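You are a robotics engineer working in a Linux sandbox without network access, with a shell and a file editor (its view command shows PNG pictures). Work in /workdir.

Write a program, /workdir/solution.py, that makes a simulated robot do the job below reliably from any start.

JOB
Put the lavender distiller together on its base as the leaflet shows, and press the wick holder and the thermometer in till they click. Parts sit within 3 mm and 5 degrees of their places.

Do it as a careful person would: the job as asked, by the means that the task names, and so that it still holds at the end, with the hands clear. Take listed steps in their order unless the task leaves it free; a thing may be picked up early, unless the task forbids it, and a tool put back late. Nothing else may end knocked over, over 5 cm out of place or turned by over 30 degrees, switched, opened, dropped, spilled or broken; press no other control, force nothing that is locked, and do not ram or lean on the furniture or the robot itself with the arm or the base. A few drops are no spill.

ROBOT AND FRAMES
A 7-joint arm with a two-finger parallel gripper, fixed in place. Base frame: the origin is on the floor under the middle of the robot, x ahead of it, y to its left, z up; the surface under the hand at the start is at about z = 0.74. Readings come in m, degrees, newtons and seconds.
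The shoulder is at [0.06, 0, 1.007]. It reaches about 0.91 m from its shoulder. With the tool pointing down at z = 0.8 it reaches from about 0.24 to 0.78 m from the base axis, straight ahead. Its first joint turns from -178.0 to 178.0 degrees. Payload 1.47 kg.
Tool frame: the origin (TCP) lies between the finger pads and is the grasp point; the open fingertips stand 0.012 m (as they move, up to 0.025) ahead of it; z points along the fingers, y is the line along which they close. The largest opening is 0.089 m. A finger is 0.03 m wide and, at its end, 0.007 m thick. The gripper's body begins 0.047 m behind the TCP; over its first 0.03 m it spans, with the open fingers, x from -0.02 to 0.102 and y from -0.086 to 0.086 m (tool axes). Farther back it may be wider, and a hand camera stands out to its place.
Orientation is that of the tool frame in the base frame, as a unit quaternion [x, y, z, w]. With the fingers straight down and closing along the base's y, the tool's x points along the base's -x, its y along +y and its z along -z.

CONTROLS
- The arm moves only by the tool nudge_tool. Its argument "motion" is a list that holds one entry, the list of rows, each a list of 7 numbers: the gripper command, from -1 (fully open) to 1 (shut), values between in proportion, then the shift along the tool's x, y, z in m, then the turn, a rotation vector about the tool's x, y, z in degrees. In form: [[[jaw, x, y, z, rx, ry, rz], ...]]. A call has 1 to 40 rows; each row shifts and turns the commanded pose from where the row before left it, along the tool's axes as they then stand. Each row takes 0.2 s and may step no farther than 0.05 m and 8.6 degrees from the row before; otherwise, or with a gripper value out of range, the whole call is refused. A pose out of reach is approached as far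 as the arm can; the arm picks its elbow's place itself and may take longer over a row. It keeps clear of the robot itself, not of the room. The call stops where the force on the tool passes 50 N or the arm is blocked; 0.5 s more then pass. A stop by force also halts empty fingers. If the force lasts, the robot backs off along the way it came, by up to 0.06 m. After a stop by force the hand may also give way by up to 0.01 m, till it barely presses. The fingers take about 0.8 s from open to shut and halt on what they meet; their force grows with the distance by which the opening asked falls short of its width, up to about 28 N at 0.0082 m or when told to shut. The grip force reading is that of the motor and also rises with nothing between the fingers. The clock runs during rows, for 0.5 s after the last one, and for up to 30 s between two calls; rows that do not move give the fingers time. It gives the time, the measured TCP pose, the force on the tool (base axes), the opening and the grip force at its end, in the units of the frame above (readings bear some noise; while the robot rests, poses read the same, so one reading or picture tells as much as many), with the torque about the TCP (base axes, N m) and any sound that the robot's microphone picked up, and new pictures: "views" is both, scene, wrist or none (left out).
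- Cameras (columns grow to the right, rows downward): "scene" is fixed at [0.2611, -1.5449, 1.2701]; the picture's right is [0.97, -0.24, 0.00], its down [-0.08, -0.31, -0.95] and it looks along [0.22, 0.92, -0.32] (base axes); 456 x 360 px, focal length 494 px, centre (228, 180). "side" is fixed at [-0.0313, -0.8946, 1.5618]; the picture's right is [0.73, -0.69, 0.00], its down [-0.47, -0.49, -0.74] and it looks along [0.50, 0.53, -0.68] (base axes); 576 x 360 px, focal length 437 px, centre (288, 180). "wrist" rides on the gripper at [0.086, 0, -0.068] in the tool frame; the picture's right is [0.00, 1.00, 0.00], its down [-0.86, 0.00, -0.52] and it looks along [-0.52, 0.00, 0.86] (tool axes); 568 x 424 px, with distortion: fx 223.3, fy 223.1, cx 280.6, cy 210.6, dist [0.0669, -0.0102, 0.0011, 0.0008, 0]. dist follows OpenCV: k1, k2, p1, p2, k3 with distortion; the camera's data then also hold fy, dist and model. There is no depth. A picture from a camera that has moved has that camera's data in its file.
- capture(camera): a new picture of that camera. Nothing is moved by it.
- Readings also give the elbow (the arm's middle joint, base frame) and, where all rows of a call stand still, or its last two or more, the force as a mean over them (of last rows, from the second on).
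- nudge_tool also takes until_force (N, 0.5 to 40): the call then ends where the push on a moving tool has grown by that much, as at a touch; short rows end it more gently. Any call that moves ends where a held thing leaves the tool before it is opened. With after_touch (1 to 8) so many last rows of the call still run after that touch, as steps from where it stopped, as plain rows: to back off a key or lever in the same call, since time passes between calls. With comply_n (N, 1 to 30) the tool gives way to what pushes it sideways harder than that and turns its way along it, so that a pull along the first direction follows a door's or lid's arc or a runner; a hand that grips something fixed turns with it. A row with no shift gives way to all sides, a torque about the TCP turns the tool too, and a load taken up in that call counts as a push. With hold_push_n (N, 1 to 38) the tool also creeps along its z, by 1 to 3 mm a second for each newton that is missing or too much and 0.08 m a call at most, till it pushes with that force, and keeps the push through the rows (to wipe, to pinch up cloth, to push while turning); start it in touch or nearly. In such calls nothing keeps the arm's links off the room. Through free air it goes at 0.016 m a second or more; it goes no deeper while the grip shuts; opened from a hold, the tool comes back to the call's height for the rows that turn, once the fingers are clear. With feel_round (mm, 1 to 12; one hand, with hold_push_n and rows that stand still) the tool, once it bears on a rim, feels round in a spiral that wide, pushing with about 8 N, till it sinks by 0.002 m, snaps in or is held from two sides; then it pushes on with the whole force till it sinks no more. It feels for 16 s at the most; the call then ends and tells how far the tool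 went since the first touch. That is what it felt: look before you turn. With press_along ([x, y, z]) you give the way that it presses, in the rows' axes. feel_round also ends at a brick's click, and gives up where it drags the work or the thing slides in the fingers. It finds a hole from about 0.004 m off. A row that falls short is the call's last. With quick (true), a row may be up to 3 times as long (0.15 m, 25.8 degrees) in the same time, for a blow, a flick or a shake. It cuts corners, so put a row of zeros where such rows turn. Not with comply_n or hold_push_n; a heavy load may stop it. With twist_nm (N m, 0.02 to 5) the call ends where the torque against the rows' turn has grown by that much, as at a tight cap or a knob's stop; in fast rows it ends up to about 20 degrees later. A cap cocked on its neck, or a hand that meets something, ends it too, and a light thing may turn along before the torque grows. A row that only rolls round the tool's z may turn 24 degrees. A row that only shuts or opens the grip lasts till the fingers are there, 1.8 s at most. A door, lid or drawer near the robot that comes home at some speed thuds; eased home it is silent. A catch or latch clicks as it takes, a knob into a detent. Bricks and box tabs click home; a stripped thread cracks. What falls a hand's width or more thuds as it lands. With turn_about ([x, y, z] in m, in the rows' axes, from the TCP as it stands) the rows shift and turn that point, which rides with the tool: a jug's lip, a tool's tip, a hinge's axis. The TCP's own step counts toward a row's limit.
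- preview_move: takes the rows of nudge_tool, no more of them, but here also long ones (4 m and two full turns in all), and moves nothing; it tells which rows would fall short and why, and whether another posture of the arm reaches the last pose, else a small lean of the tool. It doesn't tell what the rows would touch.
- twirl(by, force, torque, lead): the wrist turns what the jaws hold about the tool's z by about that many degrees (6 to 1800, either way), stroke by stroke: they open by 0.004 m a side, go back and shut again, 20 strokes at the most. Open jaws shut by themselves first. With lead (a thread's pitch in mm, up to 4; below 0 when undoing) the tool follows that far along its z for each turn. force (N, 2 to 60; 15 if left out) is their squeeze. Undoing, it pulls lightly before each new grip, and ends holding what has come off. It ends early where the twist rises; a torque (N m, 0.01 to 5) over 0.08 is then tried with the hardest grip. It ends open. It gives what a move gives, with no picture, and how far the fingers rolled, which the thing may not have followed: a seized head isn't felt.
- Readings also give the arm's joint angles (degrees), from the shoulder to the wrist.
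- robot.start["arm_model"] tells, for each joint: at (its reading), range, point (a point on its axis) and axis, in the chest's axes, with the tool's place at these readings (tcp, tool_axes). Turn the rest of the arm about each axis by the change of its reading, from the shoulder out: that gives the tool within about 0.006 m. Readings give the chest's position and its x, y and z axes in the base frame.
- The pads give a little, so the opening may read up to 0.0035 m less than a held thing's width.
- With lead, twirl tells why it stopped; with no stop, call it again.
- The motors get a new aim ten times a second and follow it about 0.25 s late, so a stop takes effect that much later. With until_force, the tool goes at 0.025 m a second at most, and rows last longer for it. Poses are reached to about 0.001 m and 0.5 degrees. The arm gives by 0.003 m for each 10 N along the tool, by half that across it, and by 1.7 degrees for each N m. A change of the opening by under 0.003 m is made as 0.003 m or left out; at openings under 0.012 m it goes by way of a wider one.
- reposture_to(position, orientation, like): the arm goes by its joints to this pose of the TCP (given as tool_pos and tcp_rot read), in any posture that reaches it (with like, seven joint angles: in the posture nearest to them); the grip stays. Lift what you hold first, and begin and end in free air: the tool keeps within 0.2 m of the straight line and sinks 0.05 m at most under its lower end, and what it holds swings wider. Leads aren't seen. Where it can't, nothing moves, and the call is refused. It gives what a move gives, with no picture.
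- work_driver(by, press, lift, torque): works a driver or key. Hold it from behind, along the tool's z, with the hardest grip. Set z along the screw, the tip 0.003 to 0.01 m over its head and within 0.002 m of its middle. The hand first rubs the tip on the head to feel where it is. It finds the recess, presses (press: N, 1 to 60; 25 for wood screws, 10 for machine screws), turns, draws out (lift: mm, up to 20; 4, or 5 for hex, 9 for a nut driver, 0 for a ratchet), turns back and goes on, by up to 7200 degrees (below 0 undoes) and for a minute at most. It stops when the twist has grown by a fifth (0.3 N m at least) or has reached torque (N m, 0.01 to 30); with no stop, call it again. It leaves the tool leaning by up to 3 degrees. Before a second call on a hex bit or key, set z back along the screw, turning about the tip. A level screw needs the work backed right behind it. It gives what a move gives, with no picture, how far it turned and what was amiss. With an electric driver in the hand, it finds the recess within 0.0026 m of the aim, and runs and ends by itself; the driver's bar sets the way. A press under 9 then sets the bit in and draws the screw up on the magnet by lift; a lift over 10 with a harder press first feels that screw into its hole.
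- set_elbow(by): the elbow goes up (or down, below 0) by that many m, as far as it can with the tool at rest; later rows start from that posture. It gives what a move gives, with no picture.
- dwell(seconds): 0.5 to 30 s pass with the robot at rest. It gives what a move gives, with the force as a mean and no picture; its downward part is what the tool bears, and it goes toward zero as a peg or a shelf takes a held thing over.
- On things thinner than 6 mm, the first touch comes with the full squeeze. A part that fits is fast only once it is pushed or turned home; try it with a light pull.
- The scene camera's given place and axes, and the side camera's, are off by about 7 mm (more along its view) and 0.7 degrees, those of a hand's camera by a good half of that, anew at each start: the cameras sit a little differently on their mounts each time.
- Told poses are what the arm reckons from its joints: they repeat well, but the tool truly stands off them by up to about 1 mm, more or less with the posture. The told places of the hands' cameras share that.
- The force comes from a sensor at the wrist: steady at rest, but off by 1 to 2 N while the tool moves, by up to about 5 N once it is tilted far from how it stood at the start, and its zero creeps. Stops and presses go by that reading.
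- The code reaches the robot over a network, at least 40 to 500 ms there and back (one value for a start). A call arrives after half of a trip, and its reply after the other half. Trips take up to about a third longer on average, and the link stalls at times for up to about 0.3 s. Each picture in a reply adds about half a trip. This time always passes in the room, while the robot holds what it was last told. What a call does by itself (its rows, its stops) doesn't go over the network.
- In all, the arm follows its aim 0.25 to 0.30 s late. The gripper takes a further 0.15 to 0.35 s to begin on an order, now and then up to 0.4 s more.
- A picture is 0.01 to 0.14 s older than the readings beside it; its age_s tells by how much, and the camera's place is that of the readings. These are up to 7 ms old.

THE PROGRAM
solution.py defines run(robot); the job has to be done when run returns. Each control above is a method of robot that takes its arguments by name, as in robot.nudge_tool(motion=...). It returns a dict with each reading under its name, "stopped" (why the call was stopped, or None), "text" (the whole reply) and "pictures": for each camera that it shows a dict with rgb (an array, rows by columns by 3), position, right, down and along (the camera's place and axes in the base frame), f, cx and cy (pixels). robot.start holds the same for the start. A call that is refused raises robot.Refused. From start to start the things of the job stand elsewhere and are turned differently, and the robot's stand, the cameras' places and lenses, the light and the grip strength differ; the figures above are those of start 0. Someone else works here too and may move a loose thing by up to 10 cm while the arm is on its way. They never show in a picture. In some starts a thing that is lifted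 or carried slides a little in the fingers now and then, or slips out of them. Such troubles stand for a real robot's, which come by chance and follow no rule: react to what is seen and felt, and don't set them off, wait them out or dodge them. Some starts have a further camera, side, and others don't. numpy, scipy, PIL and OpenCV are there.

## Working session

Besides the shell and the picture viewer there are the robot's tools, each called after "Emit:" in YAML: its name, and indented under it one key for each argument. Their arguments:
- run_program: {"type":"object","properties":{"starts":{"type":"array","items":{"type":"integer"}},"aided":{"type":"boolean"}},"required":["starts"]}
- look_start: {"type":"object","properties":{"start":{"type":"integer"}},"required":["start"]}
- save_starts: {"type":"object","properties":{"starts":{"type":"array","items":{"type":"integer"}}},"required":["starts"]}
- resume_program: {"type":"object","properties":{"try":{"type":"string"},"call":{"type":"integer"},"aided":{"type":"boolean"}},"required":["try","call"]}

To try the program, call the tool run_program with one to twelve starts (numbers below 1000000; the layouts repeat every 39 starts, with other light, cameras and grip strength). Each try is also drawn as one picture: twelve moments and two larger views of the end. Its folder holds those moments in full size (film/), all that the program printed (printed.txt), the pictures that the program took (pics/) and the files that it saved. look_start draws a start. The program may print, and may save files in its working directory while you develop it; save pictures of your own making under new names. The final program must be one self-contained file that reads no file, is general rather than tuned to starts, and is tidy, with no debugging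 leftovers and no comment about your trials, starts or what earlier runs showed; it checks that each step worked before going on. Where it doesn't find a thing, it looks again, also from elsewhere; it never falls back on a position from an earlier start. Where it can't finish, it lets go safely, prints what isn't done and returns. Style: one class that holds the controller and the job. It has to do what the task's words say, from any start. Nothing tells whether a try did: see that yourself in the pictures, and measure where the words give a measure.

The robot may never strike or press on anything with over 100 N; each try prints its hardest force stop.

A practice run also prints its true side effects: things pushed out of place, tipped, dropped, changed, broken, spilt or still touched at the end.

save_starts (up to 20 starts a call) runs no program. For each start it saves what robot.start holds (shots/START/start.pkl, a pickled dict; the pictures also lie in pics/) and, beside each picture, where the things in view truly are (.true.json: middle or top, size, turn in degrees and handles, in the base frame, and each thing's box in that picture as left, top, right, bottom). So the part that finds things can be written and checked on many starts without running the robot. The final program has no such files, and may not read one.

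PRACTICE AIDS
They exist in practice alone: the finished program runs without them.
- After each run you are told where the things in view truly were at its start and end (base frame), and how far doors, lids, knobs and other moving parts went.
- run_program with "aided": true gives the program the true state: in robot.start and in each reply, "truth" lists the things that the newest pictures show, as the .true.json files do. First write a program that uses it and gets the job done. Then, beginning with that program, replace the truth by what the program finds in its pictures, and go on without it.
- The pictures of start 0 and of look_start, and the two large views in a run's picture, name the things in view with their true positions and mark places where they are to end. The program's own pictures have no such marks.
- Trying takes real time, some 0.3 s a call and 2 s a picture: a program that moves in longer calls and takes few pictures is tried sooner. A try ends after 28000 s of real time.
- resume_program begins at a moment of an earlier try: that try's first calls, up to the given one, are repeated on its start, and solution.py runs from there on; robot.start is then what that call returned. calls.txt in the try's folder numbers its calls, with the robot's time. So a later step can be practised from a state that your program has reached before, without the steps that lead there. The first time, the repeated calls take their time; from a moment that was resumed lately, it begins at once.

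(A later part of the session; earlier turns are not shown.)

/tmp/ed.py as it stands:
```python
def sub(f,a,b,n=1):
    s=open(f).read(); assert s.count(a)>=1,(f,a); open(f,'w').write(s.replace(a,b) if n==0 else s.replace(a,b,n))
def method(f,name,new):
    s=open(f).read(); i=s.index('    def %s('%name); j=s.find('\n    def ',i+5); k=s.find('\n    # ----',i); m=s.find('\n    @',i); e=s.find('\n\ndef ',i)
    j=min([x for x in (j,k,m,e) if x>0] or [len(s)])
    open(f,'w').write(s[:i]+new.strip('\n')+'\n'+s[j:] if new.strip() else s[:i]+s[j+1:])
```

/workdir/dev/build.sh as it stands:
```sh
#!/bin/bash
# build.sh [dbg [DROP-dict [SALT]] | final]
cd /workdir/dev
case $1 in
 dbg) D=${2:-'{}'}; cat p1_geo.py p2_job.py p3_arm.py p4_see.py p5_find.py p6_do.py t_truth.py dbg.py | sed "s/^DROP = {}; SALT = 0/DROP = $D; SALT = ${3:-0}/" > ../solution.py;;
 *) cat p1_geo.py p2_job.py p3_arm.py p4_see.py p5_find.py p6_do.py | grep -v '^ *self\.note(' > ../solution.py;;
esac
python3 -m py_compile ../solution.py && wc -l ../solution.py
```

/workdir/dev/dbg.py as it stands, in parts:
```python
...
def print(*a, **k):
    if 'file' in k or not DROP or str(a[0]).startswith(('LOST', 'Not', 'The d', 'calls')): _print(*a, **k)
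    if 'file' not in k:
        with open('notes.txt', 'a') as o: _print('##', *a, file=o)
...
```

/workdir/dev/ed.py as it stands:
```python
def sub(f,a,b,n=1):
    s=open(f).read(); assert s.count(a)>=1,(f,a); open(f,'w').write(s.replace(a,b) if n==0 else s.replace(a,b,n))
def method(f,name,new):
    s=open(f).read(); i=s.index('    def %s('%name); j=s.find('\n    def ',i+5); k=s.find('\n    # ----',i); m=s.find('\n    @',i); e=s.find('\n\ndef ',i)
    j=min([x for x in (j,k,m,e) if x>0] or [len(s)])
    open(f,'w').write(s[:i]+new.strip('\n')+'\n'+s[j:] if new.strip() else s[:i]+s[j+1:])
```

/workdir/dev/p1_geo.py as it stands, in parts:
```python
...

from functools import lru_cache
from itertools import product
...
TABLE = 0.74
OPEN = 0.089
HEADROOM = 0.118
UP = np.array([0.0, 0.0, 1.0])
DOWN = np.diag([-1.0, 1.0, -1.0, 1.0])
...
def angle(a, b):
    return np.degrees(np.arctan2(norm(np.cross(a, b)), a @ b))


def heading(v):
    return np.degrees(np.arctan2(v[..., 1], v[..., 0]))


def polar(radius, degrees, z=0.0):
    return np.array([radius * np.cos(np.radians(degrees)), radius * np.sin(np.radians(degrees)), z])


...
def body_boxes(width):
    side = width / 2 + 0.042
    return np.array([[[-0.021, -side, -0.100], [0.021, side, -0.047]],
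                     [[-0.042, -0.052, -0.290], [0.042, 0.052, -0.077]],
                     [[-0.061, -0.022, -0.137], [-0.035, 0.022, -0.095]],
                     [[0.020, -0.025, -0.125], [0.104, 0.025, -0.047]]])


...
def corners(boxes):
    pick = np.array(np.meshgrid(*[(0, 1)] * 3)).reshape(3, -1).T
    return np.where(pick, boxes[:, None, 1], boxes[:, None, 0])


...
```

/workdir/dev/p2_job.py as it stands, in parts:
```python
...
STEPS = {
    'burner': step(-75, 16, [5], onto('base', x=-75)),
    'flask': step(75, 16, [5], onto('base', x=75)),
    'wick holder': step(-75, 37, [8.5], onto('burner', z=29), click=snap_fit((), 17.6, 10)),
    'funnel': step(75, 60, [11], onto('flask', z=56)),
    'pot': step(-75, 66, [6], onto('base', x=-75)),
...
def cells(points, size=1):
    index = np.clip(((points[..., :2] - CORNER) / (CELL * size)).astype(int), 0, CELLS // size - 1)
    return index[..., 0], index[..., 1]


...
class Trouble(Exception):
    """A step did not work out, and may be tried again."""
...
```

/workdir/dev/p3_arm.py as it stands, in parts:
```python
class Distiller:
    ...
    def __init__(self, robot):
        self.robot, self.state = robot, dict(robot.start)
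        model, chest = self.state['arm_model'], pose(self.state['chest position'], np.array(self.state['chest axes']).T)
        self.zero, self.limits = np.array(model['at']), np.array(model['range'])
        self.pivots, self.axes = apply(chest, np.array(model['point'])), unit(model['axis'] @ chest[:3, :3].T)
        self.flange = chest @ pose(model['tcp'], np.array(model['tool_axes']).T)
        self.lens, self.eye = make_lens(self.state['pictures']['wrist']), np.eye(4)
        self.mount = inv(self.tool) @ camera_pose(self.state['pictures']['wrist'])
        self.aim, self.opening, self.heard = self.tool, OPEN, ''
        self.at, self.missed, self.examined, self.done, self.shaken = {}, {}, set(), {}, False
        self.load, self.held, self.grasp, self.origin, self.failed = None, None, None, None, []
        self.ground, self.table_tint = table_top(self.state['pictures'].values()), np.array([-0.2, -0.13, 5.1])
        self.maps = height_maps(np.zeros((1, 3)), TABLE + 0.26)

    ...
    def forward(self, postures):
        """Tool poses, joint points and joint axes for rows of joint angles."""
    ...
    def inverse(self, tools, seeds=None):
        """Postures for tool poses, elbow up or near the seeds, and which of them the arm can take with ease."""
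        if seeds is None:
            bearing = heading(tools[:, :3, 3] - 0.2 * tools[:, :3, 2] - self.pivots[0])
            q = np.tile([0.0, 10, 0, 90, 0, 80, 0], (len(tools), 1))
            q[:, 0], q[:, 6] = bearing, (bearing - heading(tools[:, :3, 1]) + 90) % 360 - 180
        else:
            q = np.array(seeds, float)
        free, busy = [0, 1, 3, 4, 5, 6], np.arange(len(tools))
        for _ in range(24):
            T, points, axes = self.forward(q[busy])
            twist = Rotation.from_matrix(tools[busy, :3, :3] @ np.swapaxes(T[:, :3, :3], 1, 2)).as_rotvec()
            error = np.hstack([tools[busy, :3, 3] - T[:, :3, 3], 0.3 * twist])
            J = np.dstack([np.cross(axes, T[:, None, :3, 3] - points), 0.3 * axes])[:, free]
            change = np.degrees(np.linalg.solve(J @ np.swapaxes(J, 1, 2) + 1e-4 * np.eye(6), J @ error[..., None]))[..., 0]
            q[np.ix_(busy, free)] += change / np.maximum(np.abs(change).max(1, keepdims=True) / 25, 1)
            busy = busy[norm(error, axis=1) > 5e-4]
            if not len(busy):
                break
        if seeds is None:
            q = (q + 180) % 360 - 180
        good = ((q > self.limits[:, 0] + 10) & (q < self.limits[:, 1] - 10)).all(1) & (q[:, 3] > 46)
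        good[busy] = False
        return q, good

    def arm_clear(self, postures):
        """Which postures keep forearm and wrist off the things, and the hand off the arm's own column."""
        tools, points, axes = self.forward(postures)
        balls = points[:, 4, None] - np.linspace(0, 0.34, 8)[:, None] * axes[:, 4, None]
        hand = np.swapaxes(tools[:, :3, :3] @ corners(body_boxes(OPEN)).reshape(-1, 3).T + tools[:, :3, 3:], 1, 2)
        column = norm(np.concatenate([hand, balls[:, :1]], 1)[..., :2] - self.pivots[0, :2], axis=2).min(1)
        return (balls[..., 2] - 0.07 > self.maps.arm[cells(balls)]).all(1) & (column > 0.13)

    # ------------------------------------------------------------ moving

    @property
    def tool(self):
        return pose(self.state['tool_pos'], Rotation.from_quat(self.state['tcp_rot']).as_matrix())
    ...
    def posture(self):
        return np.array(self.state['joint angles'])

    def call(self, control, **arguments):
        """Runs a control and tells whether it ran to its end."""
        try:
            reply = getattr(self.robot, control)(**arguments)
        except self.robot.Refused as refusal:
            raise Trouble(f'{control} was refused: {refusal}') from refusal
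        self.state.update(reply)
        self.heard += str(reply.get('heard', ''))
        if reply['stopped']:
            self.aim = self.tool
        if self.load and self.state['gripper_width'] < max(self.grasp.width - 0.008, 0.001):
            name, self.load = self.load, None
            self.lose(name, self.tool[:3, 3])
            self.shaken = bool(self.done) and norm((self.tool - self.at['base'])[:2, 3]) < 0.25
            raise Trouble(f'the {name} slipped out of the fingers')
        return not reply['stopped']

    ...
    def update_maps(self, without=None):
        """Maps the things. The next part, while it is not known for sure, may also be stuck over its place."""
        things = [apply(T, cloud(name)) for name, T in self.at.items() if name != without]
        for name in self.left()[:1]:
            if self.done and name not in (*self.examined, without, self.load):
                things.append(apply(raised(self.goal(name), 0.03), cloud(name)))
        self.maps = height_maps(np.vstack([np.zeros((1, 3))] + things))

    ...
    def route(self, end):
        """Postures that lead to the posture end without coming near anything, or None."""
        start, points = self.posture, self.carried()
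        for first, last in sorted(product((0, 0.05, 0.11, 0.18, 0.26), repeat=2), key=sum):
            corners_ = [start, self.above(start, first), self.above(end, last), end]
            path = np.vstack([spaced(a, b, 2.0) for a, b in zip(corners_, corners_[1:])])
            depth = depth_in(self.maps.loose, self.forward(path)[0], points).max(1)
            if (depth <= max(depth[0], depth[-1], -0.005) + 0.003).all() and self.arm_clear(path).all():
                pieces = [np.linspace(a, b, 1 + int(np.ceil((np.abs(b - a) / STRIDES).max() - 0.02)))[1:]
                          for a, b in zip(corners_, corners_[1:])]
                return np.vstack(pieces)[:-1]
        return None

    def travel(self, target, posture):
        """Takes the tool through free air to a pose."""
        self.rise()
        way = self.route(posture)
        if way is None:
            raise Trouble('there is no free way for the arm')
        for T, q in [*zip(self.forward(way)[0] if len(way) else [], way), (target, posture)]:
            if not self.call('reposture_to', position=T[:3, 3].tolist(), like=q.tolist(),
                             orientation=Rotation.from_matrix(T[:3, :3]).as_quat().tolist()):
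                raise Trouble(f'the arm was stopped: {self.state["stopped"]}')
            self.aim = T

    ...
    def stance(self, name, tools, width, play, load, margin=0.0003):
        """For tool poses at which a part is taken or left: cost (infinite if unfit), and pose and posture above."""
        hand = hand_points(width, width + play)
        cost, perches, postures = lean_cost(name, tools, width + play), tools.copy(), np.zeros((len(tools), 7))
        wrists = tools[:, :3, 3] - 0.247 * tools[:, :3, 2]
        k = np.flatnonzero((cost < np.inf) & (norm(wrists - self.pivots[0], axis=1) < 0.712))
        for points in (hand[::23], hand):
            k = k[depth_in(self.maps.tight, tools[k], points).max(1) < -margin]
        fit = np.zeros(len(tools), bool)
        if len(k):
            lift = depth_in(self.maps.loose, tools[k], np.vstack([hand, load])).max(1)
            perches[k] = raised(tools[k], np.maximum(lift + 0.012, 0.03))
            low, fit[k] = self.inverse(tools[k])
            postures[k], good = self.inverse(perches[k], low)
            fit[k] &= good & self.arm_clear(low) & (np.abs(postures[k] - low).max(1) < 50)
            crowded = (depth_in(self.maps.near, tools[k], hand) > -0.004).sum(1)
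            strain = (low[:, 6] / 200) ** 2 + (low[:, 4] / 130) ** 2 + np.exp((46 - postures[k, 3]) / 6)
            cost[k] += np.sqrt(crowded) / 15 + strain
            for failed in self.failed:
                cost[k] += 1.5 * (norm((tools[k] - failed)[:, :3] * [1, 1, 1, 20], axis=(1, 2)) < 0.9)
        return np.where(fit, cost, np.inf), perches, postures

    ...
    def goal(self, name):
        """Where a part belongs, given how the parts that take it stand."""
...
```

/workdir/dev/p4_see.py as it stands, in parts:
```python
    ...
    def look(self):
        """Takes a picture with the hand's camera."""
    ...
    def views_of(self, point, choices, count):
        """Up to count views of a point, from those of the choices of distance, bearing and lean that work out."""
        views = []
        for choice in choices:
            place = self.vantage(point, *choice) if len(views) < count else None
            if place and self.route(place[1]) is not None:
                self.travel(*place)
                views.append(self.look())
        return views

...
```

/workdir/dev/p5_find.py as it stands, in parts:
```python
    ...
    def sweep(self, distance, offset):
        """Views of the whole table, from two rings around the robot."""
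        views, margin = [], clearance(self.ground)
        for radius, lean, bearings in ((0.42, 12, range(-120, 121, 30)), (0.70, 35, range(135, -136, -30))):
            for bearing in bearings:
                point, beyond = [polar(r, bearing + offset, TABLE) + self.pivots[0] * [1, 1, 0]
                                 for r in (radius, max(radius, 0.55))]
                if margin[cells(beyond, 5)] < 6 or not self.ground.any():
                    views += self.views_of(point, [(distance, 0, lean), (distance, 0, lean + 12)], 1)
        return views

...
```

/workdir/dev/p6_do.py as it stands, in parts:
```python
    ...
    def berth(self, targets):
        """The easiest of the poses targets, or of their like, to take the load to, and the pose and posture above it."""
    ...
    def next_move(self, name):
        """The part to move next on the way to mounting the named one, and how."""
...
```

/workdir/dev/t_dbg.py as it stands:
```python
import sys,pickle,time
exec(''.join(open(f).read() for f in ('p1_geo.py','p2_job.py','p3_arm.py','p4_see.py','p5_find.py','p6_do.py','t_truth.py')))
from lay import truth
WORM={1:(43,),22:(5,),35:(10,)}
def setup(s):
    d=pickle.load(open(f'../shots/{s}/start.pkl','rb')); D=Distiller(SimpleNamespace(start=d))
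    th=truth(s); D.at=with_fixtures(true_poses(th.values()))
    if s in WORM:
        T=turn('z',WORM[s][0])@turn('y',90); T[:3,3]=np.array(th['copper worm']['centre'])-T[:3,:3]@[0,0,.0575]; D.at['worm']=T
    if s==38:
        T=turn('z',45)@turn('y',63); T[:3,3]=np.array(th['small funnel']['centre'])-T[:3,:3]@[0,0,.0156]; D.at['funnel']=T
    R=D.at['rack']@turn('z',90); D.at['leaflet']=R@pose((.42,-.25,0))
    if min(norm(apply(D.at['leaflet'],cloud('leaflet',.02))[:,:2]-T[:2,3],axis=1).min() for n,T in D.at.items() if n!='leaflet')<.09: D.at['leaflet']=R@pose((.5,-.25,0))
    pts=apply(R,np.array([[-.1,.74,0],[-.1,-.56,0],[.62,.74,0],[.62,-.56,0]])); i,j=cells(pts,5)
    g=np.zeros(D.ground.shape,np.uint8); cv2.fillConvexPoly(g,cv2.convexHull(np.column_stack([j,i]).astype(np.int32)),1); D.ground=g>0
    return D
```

View /tmp/o.png

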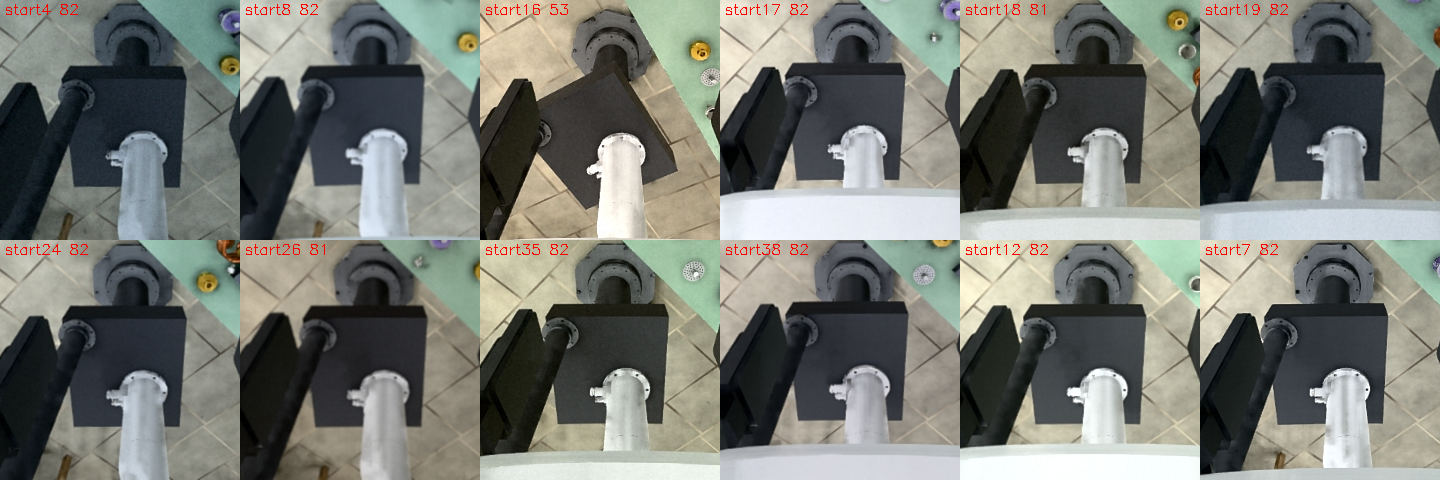

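```bash
cd /workdir/dev; export OMP_NUM_THREADS=1; cat > e1.py <<'E'
exec(open('ed.py').read())
sub('p1_geo.py','''from functools import lru_cache''','''from contextlib import suppress
from functools import lru_cache''')
sub('p1_geo.py','''UP = np.array''','''MAST = np.array([-0.103, 0.169])
UP = np.array''')
sub('p3_arm.py','''        self.load, self.held, self.grasp, self.origin, self.failed = None, None, None, None, []
''','''        self.load, self.held, self.grasp, self.origin = None, None, None, None
        self.failed, self.barred = [], []
''')
sub('p3_arm.py''','''        good = ((q > self.limits[:, 0] + 10) & (q < self.limits[:, 1] - 10)).all(1) & (q[:, 3] > 46)
''','''        good = ((q > self.limits[:, 0] + 10) & (q < self.limits[:, 1] - 10)).all(1) & (q[:, 3] > 46)
        good &= q[:, 0] < heading(MAST - self.pivots[0, :2]) - 31
''')
method('p3_arm.py','arm_clear','''    def arm_clear(self, postures):
        """Which postures keep forearm and wrist off the things, and the hand off the arm's column and the stand's mast."""
        tools, points, axes = self.forward(postures)
        balls = points[:, 4, None] - np.linspace(0, 0.34, 8)[:, None] * axes[:, 4, None]
        hand = np.swapaxes(tools[:, :3, :3] @ corners(body_boxes(OPEN)).reshape(-1, 3).T + tools[:, :3, 3:], 1, 2)
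        clear = (balls[..., 2] - 0.07 > self.maps.arm[cells(balls)]).all(1)
        for post, gap in ((self.pivots[0, :2], 0.13), (MAST, 0.09)):
            clear &= norm(np.concatenate([hand, balls[:, :1]], 1)[..., :2] - post, axis=2).min(1) > gap
        for barred in self.barred:
            clear &= np.abs(postures - barred)[:, :6].max(1) > 12
        return clear
''')
sub('p3_arm.py','''self.arm_clear(path).all():''','''self.arm_clear(path)[3:].all():''')
sub('p3_arm.py','''fit[k] &= good & self.arm_clear(low) & (np.abs''','''fit[k] &= good & self.arm_clear(low) & self.arm_clear(postures[k]) & (np.abs''')
sub('p3_arm.py','''            if not self.call('reposture_to', position=T[:3, 3].tolist(), like=q.tolist(),
                             orientation=Rotation.from_matrix(T[:3, :3]).as_quat().tolist()):
                raise''','''            if not self.call('reposture_to', position=T[:3, 3].tolist(), like=q.tolist(),
                             orientation=Rotation.from_matrix(T[:3, :3]).as_quat().tolist()):
                self.barred.append(q)
                raise''')
sub('p3_arm.py','''        except self.robot.Refused as refusal:
            raise Trouble(f'{control} was refused: {refusal}') from refusal
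''','''        except self.robot.Refused as refusal:
            reply = {'stopped': f'{control} was refused: {refusal}'}
''')
sub('p4_see.py','''            if place and self.route(place[1]) is not None:
                self.travel(*place)
                views.append(self.look())
''','''            if place:
                with suppress(Trouble):
                    self.travel(*place)
                    views.append(self.look())
''')
E
python3 e1.py; (python3 t_plan.py $(seq 0 19) > /tmp/a.txt &  python3 t_plan.py $(seq 20 38) > /tmp/b.txt; wait); cat /tmp/a.txt /tmp/b.txt | cut -c1-200
```

```text
0 11s wick *:0/0 wick *:65/24 lid:24/24
1 8s worm*:0/0 wick *:0/0 wick *:65/24 sieve:24/23 worm:41/48
2 6s wick *:0/0 wick *:65/23
3 6s wick *:0/0 wick *:65/24
4 6s wick *:0/0 wick *:65/24
5 6s wick *:0/0 wick *:65/24
6 6s wick *:0/0 wick *:65/24 lid:31/32
7 19s flask:24/24 wick *:0/0 wick *:65/24 funne:24/24 stand:31/32 bucke:31/31 worm:31/31 lid:32/32 swan :20/20 therm:32/31
8 6s wick *:0/0 wick *:65/24 stand:24/24
9 5s wick *:0/0 wick *:65/24
10 10s burne:15/15 wick *:0/0 wick *:65/24 baske:31/32 helme:24/24
11 6s wick *:0/0 wick *:65/24 stand:24/24 bucke:32/32 lid:23/24
12 10s flask:32/31 wick *:65/24 worm:23/23 lid:23/24 helme:24/24 therm:24/23
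13 7s wick *:17/17 wick *:65/24 lid:31/31
14 6s wick *:0/0 wick *:65/24
15 8s wick *:0/0 wick *:65/24
16 7s wick *:0/0 wick *:65/24
17 8s wick *:0/0 wick *:65/23 stand:23/24
18 6s wick *:0/0 wick *:65/23
19 13s wick *:0/0 wick *:65/23 stand:24/23 bucke:24/24 worm:24/24 lid:24/24 therm:24/24
20 11s wick *:0/0 wick *:65/24
21 7s flask:32/32 wick *:0/0 wick *:65/24 lid:23/24
22 7s worm*:0/0 wick *:0/0 wick *:65/24 worm:41/48
23 7s wick *:21/21 wick *:65/23
24 5s wick *:0/0 wick *:65/23 pot:24/24 lid:24/24
25 6s wick *:0/0 wick *:65/23
26 16s burne:16/16 wick *:0/0 wick *:65/24 wick :15/15 pot:24/24 sieve:24/23 colum:24/23 baske:23/24 helme:23/23 swan :21/21
27 4s FAIL wick holder
28 4s wick *:65/23 lid:24/23
29 5s wick *:65/24 lid:24/24
30 6s wick *:0/0 wick *:65/23
31 6s wick *:0/0 wick *:65/24
32 7s wick *:33/33 wick *:65/23 stand:24/23 lid:23/23
33 6s wick *:0/0 wick *:65/23
34 6s wick *:0/0 wick *:65/23
35 7s worm*:0/0 wick *:0/0 wick *:65/24 stand:24/24 worm:41/48
36 10s wick *:0/0 wick *:65/23 worm:24/24
37 6s wick *:0/0 wick *:65/24
38 7s wick *:0/0 wick *:65/23 funne:6/56 helme:24/24
```

```bash
cd /workdir/dev; export OMP_NUM_THREADS=1; cat > e1.py <<'E'
exec(open('ed.py').read())
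sub('p3_arm.py','''                self.barred.append(q)
''','''                if np.abs(q - self.posture)[:6].max() > 12:
                    self.barred.append(q)
''')
E
python3 e1.py; cat > t_27.py <<'E'
exec(open('t_dbg.py').read())
np.set_printoptions(precision=1,suppress=True,linewidth=200)
D=setup(int(sys.argv[1])); D.examined=set(STEPS)
for n in ('burner','flask'): D.at[n]=D.goal(n); D.done[n]=None
n='wick holder'; T=D.at[n]; print(T[:3,3]*1e3,heading(T[:3,2]), sorted((round(norm((U-T)[:2,3])*1e3),o) for o,U in D.at.items())[1:5])
for k in range(6):
    t=time.time(); part,m=D.next_move(n)
    D.load=part; D.held=inv(m.hold); D.grasp=m.grasp; D.state['joint angles']=m.posture; D.at.pop(part); D.done.pop(part,None); D.update_maps()
    g,p,q=D.berth(m.targets); D.load=None; D.at[part]=g
    print(part,m.final,'lean %d'%angle(m.perch[:3,2],-UP),m.posture.round(),q.round(),'to',g[:3,3]*1e3,'tilt %d'%angle(g[:3,2],UP),'%.0fs'%(time.time()-t))
    if m.final: break
E
python3 t_27.py 27; sed -i 's/self.pivots\[0, :2\]) - 31/self.pivots[0, :2]) + 31/' p3_arm.py; python3 t_27.py 27;  sed -i 's/self.pivots\[0, :2\]) + 31/self.pivots[0, :2]) - 31/' p3_arm.py
```

```text
[170.6 437.4 749. ] 35.0 [(70, 'sieve'), (81, 'helmet'), (190, 'basket'), (195, 'pot')]
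helmet False lean 0 [ 84.   6.   0. 113.  -0.  61.   5.] [ 6. 22.  0. 91. -0. 67.  2.] to [636.8  60.6 740. ] tilt 0 5s
wick holder False lean 0 [ 75.   3.   0. 125.  -0.  52.  40.] [ 72.  10.   0. 116.  -0.  54. -83.] to [224.9 470.6 749. ] tilt 89 2s
wick holder False lean 65 [ 97.  37.   0.  94. -51.  96. 140.] [78. 27.  0. 91. 18. 79. 42.] to [ 87.2 519.2 740. ] tilt 0 1s
wick holder True lean 0 [ 87.  13.   0. 111.  -0.  56.  -3.] [ 51.  13.   0. 111.  -0.  56. -11.] to [384.1 407.1 777. ] tilt 0 0s
[170.6 437.4 749. ] 35.0 [(70, 'sieve'), (81, 'helmet'), (190, 'basket'), (195, 'pot')]
wick holder False lean 0 [ 75.   3.   0. 125.  -0.  52.  40.] [  99.   32.    0.   83.   -0.   64. -116.] to [-27.6 618.9 749. ] tilt 89 2s
wick holder False lean 65 [120.  33.   0. 102. -76.  70. 131.] [60. 24.  0. 96. 17. 78. 39.] to [239.1 466.7 740. ] tilt 0 1s
wick holder True lean 0 [ 69.  10.   0. 116.  -0.  54. -36.] [ 51.  13.   0. 111.  -0.  56. -11.] to [384.1 407.1 777. ] tilt 0 0s
```

```bash
cd /workdir/dev; export OMP_NUM_THREADS=1; cat > e1.py <<'E'
exec(open('ed.py').read())
sub('p5_find.py','''((0.42, 12, range(-120, 121, 30)), (0.70, 35, range(135, -136, -30)))''','''((0.42, 12, range(-120, 91, 30)), (0.70, 35, range(100, -141, -30)))''')
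sub('p5_find.py','''polar(r, bearing + offset, TABLE)''','''polar(r, bearing - offset, TABLE)''')
E
python3 e1.py; grep -E "wick|##" ../runs/020_start17/notes.txt | cut -c1-190 | head -40; grep -hE "inspect" ../runs/020_start{4,17}/notes.txt | cut -c1-120; grep -h -E "worm" ../runs/020_start1/notes.txt | cut -c1-190
```

```text
33 refine wick holder moved [ 1.4 -1.9  0.2] [0.6 0.2 1.6] q 0.48 e -0.2 vs truth [3.7 0.6 0.5]
82 identify wick holder 0.75 tilt 89 off 0; 0.60 tilt 65 off 155; 0.60 tilt 90 off 177;
82 refine wick holder moved [ 0.   0.  -0.3] [0.1 0.  0.3] q 0.59 e 1.6 vs truth [ 0.5  0.1 -0.6]
82 plan wick holder False cost 2.1 lean 0 [ 64. -17.   0. 146.   0.  51. -28.]
85 refine wick holder moved [-0.7  0.2 -0.1] [ 0.4  0.  -1.3] q 0.62 e 1.3 vs truth [ 0.   0.2 -0.6]
87 identify wick holder 0.69 tilt 88 off 1; 0.52 tilt 62 off 27; 0.51 tilt 139 off 129;
87 refine wick holder moved [-0.1 -0.1 -0.2] [ 0.   0.  -0.5] q 0.56 e 0.9 vs truth [ 0.   0.4 -0.9]
87 refine wick holder moved [-0.1  0.1 -0. ] [-0.2  0.  -0.4] q 0.54 e 0.7 vs truth [ 0.   0.4 -1. ]
89 width wick holder 18.0 of 18.0
91 load wick holder moved [-0.   0.   0.2] q 0.48 alt [-0.1  0.   0.3] [-0.  -2.3 -0. ] q 0.48  vs truth [-0.8  0.3  1.6] tilt 89.1/90.0
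93 load wick holder moved [-0.1  0.1 -0.1] q 0.45 alt [-0.   0.1 -1.4] [ 0.  -2.9  0. ] q 0.45  vs truth [-0.3  0.4  1. ] tilt 89.9/91.0
95 sink wick holder [ 0.3  0.1 -1.1] [0.1, 0.1, 0.6] [-0.02, 0.03, 0.0]
100 identify wick holder 0.62 tilt 90 off 86; 0.56 tilt 139 off 103; 0.50 tilt 63 off 48;
100 refine wick holder moved [ 0.2 -0.  -0.1] [-0.1 -0.2  0.2] q 0.49 e 1.5 vs truth [ 0.6  0.5 -0.4]
100 plan wick holder False cost 2.7 lean 66 [104.  45.   0.  80. -46. 106. 140.]
107 refine wick holder moved [ 0.8 -0.7 -0. ] [ 0.   0.1 -0.3] q 0.53 e 1.6 vs truth [ 1.5 -0.1 -0.4]
109 identify wick holder 0.83 tilt 90 off 88; 0.65 tilt 138 off 89; 0.62 tilt 0 off 90;
109 refine wick holder moved [-0.  -0.1 -0.2] [ 0.   0.  -0.3] q 0.62 e 1.8 vs truth [ 1.2 -0.3 -0.8]
109 refine wick holder moved [-0.1  0.  -0.1] [-0.  -0.1 -0.3] q 0.66 e 1.7 vs truth [ 1.1 -0.3 -0.9]
111 width wick holder 17.6 of 18.0
113 load wick holder moved [-0.2  0.1  0.1] q 0.59 alt [-1.4  0.1  0.9] [ 0.   0.5 -0.1] q 0.61  vs truth [-0.2  0.1  1.1] tilt 90.6/90.0
## the wick holder cannot be set down as it is held
115 load wick holder moved [-0.1  0.1  0.1] q 0.60 alt [-1.3  0.1  0.9] [ 0.   0.5 -0.1] q 0.61  vs truth [-0.4 -0.   1.2] tilt 90.6/90.0
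117 sink wick holder [ 0.9  0.1 -0.3] [0.1, -0.1, 1.6] [0.06, 0.1, 0.09]
122 identify wick holder 0.86 tilt 90 off 89; 0.69 tilt 139 off 89; 0.62 tilt 139 off 83;
122 refine wick holder moved [ 0.  -0.1 -0.1] [ 0.   0.1 -0.1] q 0.65 e 1.6 vs truth [ 1.1 -0.3 -1.1]
122 plan wick holder False cost 2.7 lean 66 [103.  46.   0.  77. -45. 108. 140.]
125 refine wick holder moved [-0.2 -0.2  0. ] [-0.1 -0.2 -2.3] q 0.55 e 1.9 vs truth [ 1.2 -0.2 -1.1]
127 identify wick holder 0.82 tilt 90 off 89; 0.66 tilt 139 off 88; 0.60 tilt 179 off 89;
127 refine wick holder moved [ 0.1  0.  -0.1] [0.  0.  0.2] q 0.61 e 1.7 vs truth [ 1.2 -0.2 -1.4]
127 refine wick holder moved [-0.  -0.  -0.1] [0.1 0.1 0.3] q 0.67 e 1.5 vs truth [ 1.1 -0.2 -1.5]
129 width wick holder 17.6 of 18.0
131 load wick holder moved [-0.3 -0.   0.1] q 0.65 alt [-1.6 -0.   1. ] [-0.   0.2  0. ] q 0.68  vs truth [-0.4  0.4  1.5] tilt 90.6/90.0
137 load wick holder moved [ 0.1 -0.   0.2] q 0.52 alt [ 0.4 -0.   1.3] [-0.  -0.1  0.1] q 0.49  vs truth [-1.1  0.6  1.2] tilt 0.2/1.0
139 sink wick holder [ 0.4 -0.  -0.1] [0.4, 0.2, 0.2] [-0.03, 0.08, -0.01]
144 identify wick holder 0.75 tilt 0 off 0; 0.54 tilt 63 off 63; 0.53 tilt 63 off 63;
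144 refine wick holder moved [-0.2  0.1 -0.2] [-0.  0. -0.] q 0.71 e 0.0 vs truth [-0.   0.1 -0.6]
144 plan wick holder True cost 1.6 lean 0 [ 30.   6.   0. 120.   0.  54.  -0.]
147 refine wick holder moved [ 0.  -0.4 -0. ] [ 0.  0. -0.] q 0.79 e 1.6 vs truth [ 0.  -0.3 -0.6]
149 identify wick holder 0.90 tilt 0 off 0; 0.71 tilt 139 off 139; 0.67 tilt 139 off 139;
405 inspect burner e 1.2 q 0.00 [0. 0. 0.] False
405 inspect flask e -0.2 q 0.90 [-0.2 -0.4  0. ] False
405 inspect wick holder e 0.0 q 0.00 [0. 0. 0.] False
405 inspect funnel e -0.1 q 0.00 [0. 0. 0.] False
405 inspect pot e 2.9 q 0.61 [-0.1  0.2 -0.5] True
405 inspect stand e 0.0 q 0.84 [-0.9  0.3  0. ] True
405 inspect sieve e -0.0 q 0.00 [0. 0. 0.] False
405 inspect bucket e 0.7 q 0.81 [ 0.2 -0.9  0. ] False
405 inspect column e 2.4 q 0.41 [-0.2 -0.2 -0. ] True
405 inspect worm e 1.1 q 0.73 [-0.3  0.3 -0.1] True
405 inspect basket e -0.0 q 0.00 [0. 0. 0.] False
405 inspect lid e 2.7 q 0.81 [-0.1  0.2  0.1] True
405 inspect helmet e 2.8 q 0.49 [ 0.2  0.5 -0.4] True
405 inspect swan neck e 2.6 q 0.58 [-0.2  0.1 -0.3] True
405 inspect thermometer e 2.5 q 0.46 [-0.7 -0.3 -0.2] True
431 inspect burner e 0.8 q 0.00 [0. 0. 0.] False
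431 inspect flask e -0.2 q 0.79 [-0.3  0.5  0. ] False
431 inspect wick holder e -0.0 q 0.00 [0. 0. 0.] False
431 inspect funnel e 0.2 q 0.00 [0. 0. 0.] False
431 inspect pot e 2.8 q 0.72 [-0.3 -0.1  0.1] True
431 inspect stand e -0.2 q 0.77 [ 0.2 -0.7  0.1] True
431 inspect sieve e -0.1 q 0.00 [0. 0. 0.] False
431 inspect bucket e 0.9 q 0.81 [-0.5 -0.4  0.5] True
431 inspect column e 2.4 q 0.55 [0.2 0.1 0.3] True
431 inspect worm e 1.3 q 0.83 [-0.  -0.2 -0.1] True
431 inspect basket e -0.0 q 0.00 [0. 0. 0.] False
431 inspect lid e 3.0 q 0.74 [-0.3 -0.6 -0.4] True
431 inspect helmet e 3.2 q 0.65 [-0.2 -0.5  0.2] True
431 inspect swan neck e 2.6 q 0.64 [-0.3 -0.4 -0.5] True
431 inspect thermometer e 2.5 q 0.82 [-0.7 -0.8 -0.2] True
35 refine worm moved [-1.4  0.6 -2.3] [93.6 93.2 -1.8] q 0.69 e 2.6 vs truth [ 0.3 -1.3 -0.3]
35 plan worm False cost 0.8 lean 0 [ 53.   7.   0. 120.  -1.  53.   9.]
40 refine worm moved [-0.2  0.  -0.8] [ 1.2  0.7 -0.2] q 0.65 e 2.9 vs truth [ 0.2 -1.4 -0.8]
42 refine worm moved [-0.2  0.2  0.3] [-1.4 -1.4 -0.1] q 0.68 e 2.7 vs truth [ 0.  -1.2 -0.5]
44 width worm 51.9 of 54.2
47 load worm moved [ 0.1  0.2 -0.2] q 0.51 alt [ 0.3  0.2 -1.1] [ 0.1 -0.3  0.1] q 0.55  vs truth [-0.5  0.   0.9] tilt 89.6/90.0
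47 swung worm [0.1 0.6 0.5] [-0.   0.  -0.4] q 0.51 -> 0.64
50 load worm moved [-0.2 -0.4 -0.4] q 0.50 alt [-0.1 -0.3 -0.7] [-0.1 -0.1  0.1] q 0.49  vs truth [0.1 0.1 0.5] tilt 90.2/90.0
50 swung worm [0.3 0.3 0.1] [ 0.1 -0.2  0.3] q 0.50 -> 0.58
52 sink worm [-0.2  0.6 -1. ] [-0.3, 0.1, 0.1] [0.03, -0.06, 0.01]
57 refine worm moved [ 0.  -0.8 -1.5] [8.3 2.4 0.4] q 0.63 e 2.9 vs truth [ 0.  -1.2 -0.1]
## Not done: wick holder, funnel, pot, stand, sieve, bucket, column, worm, basket, lid, helmet, swan neck, thermometer
```

```bash
cd /workdir/dev; ./build.sh dbg
```

```text
1897 ../solution.py
```

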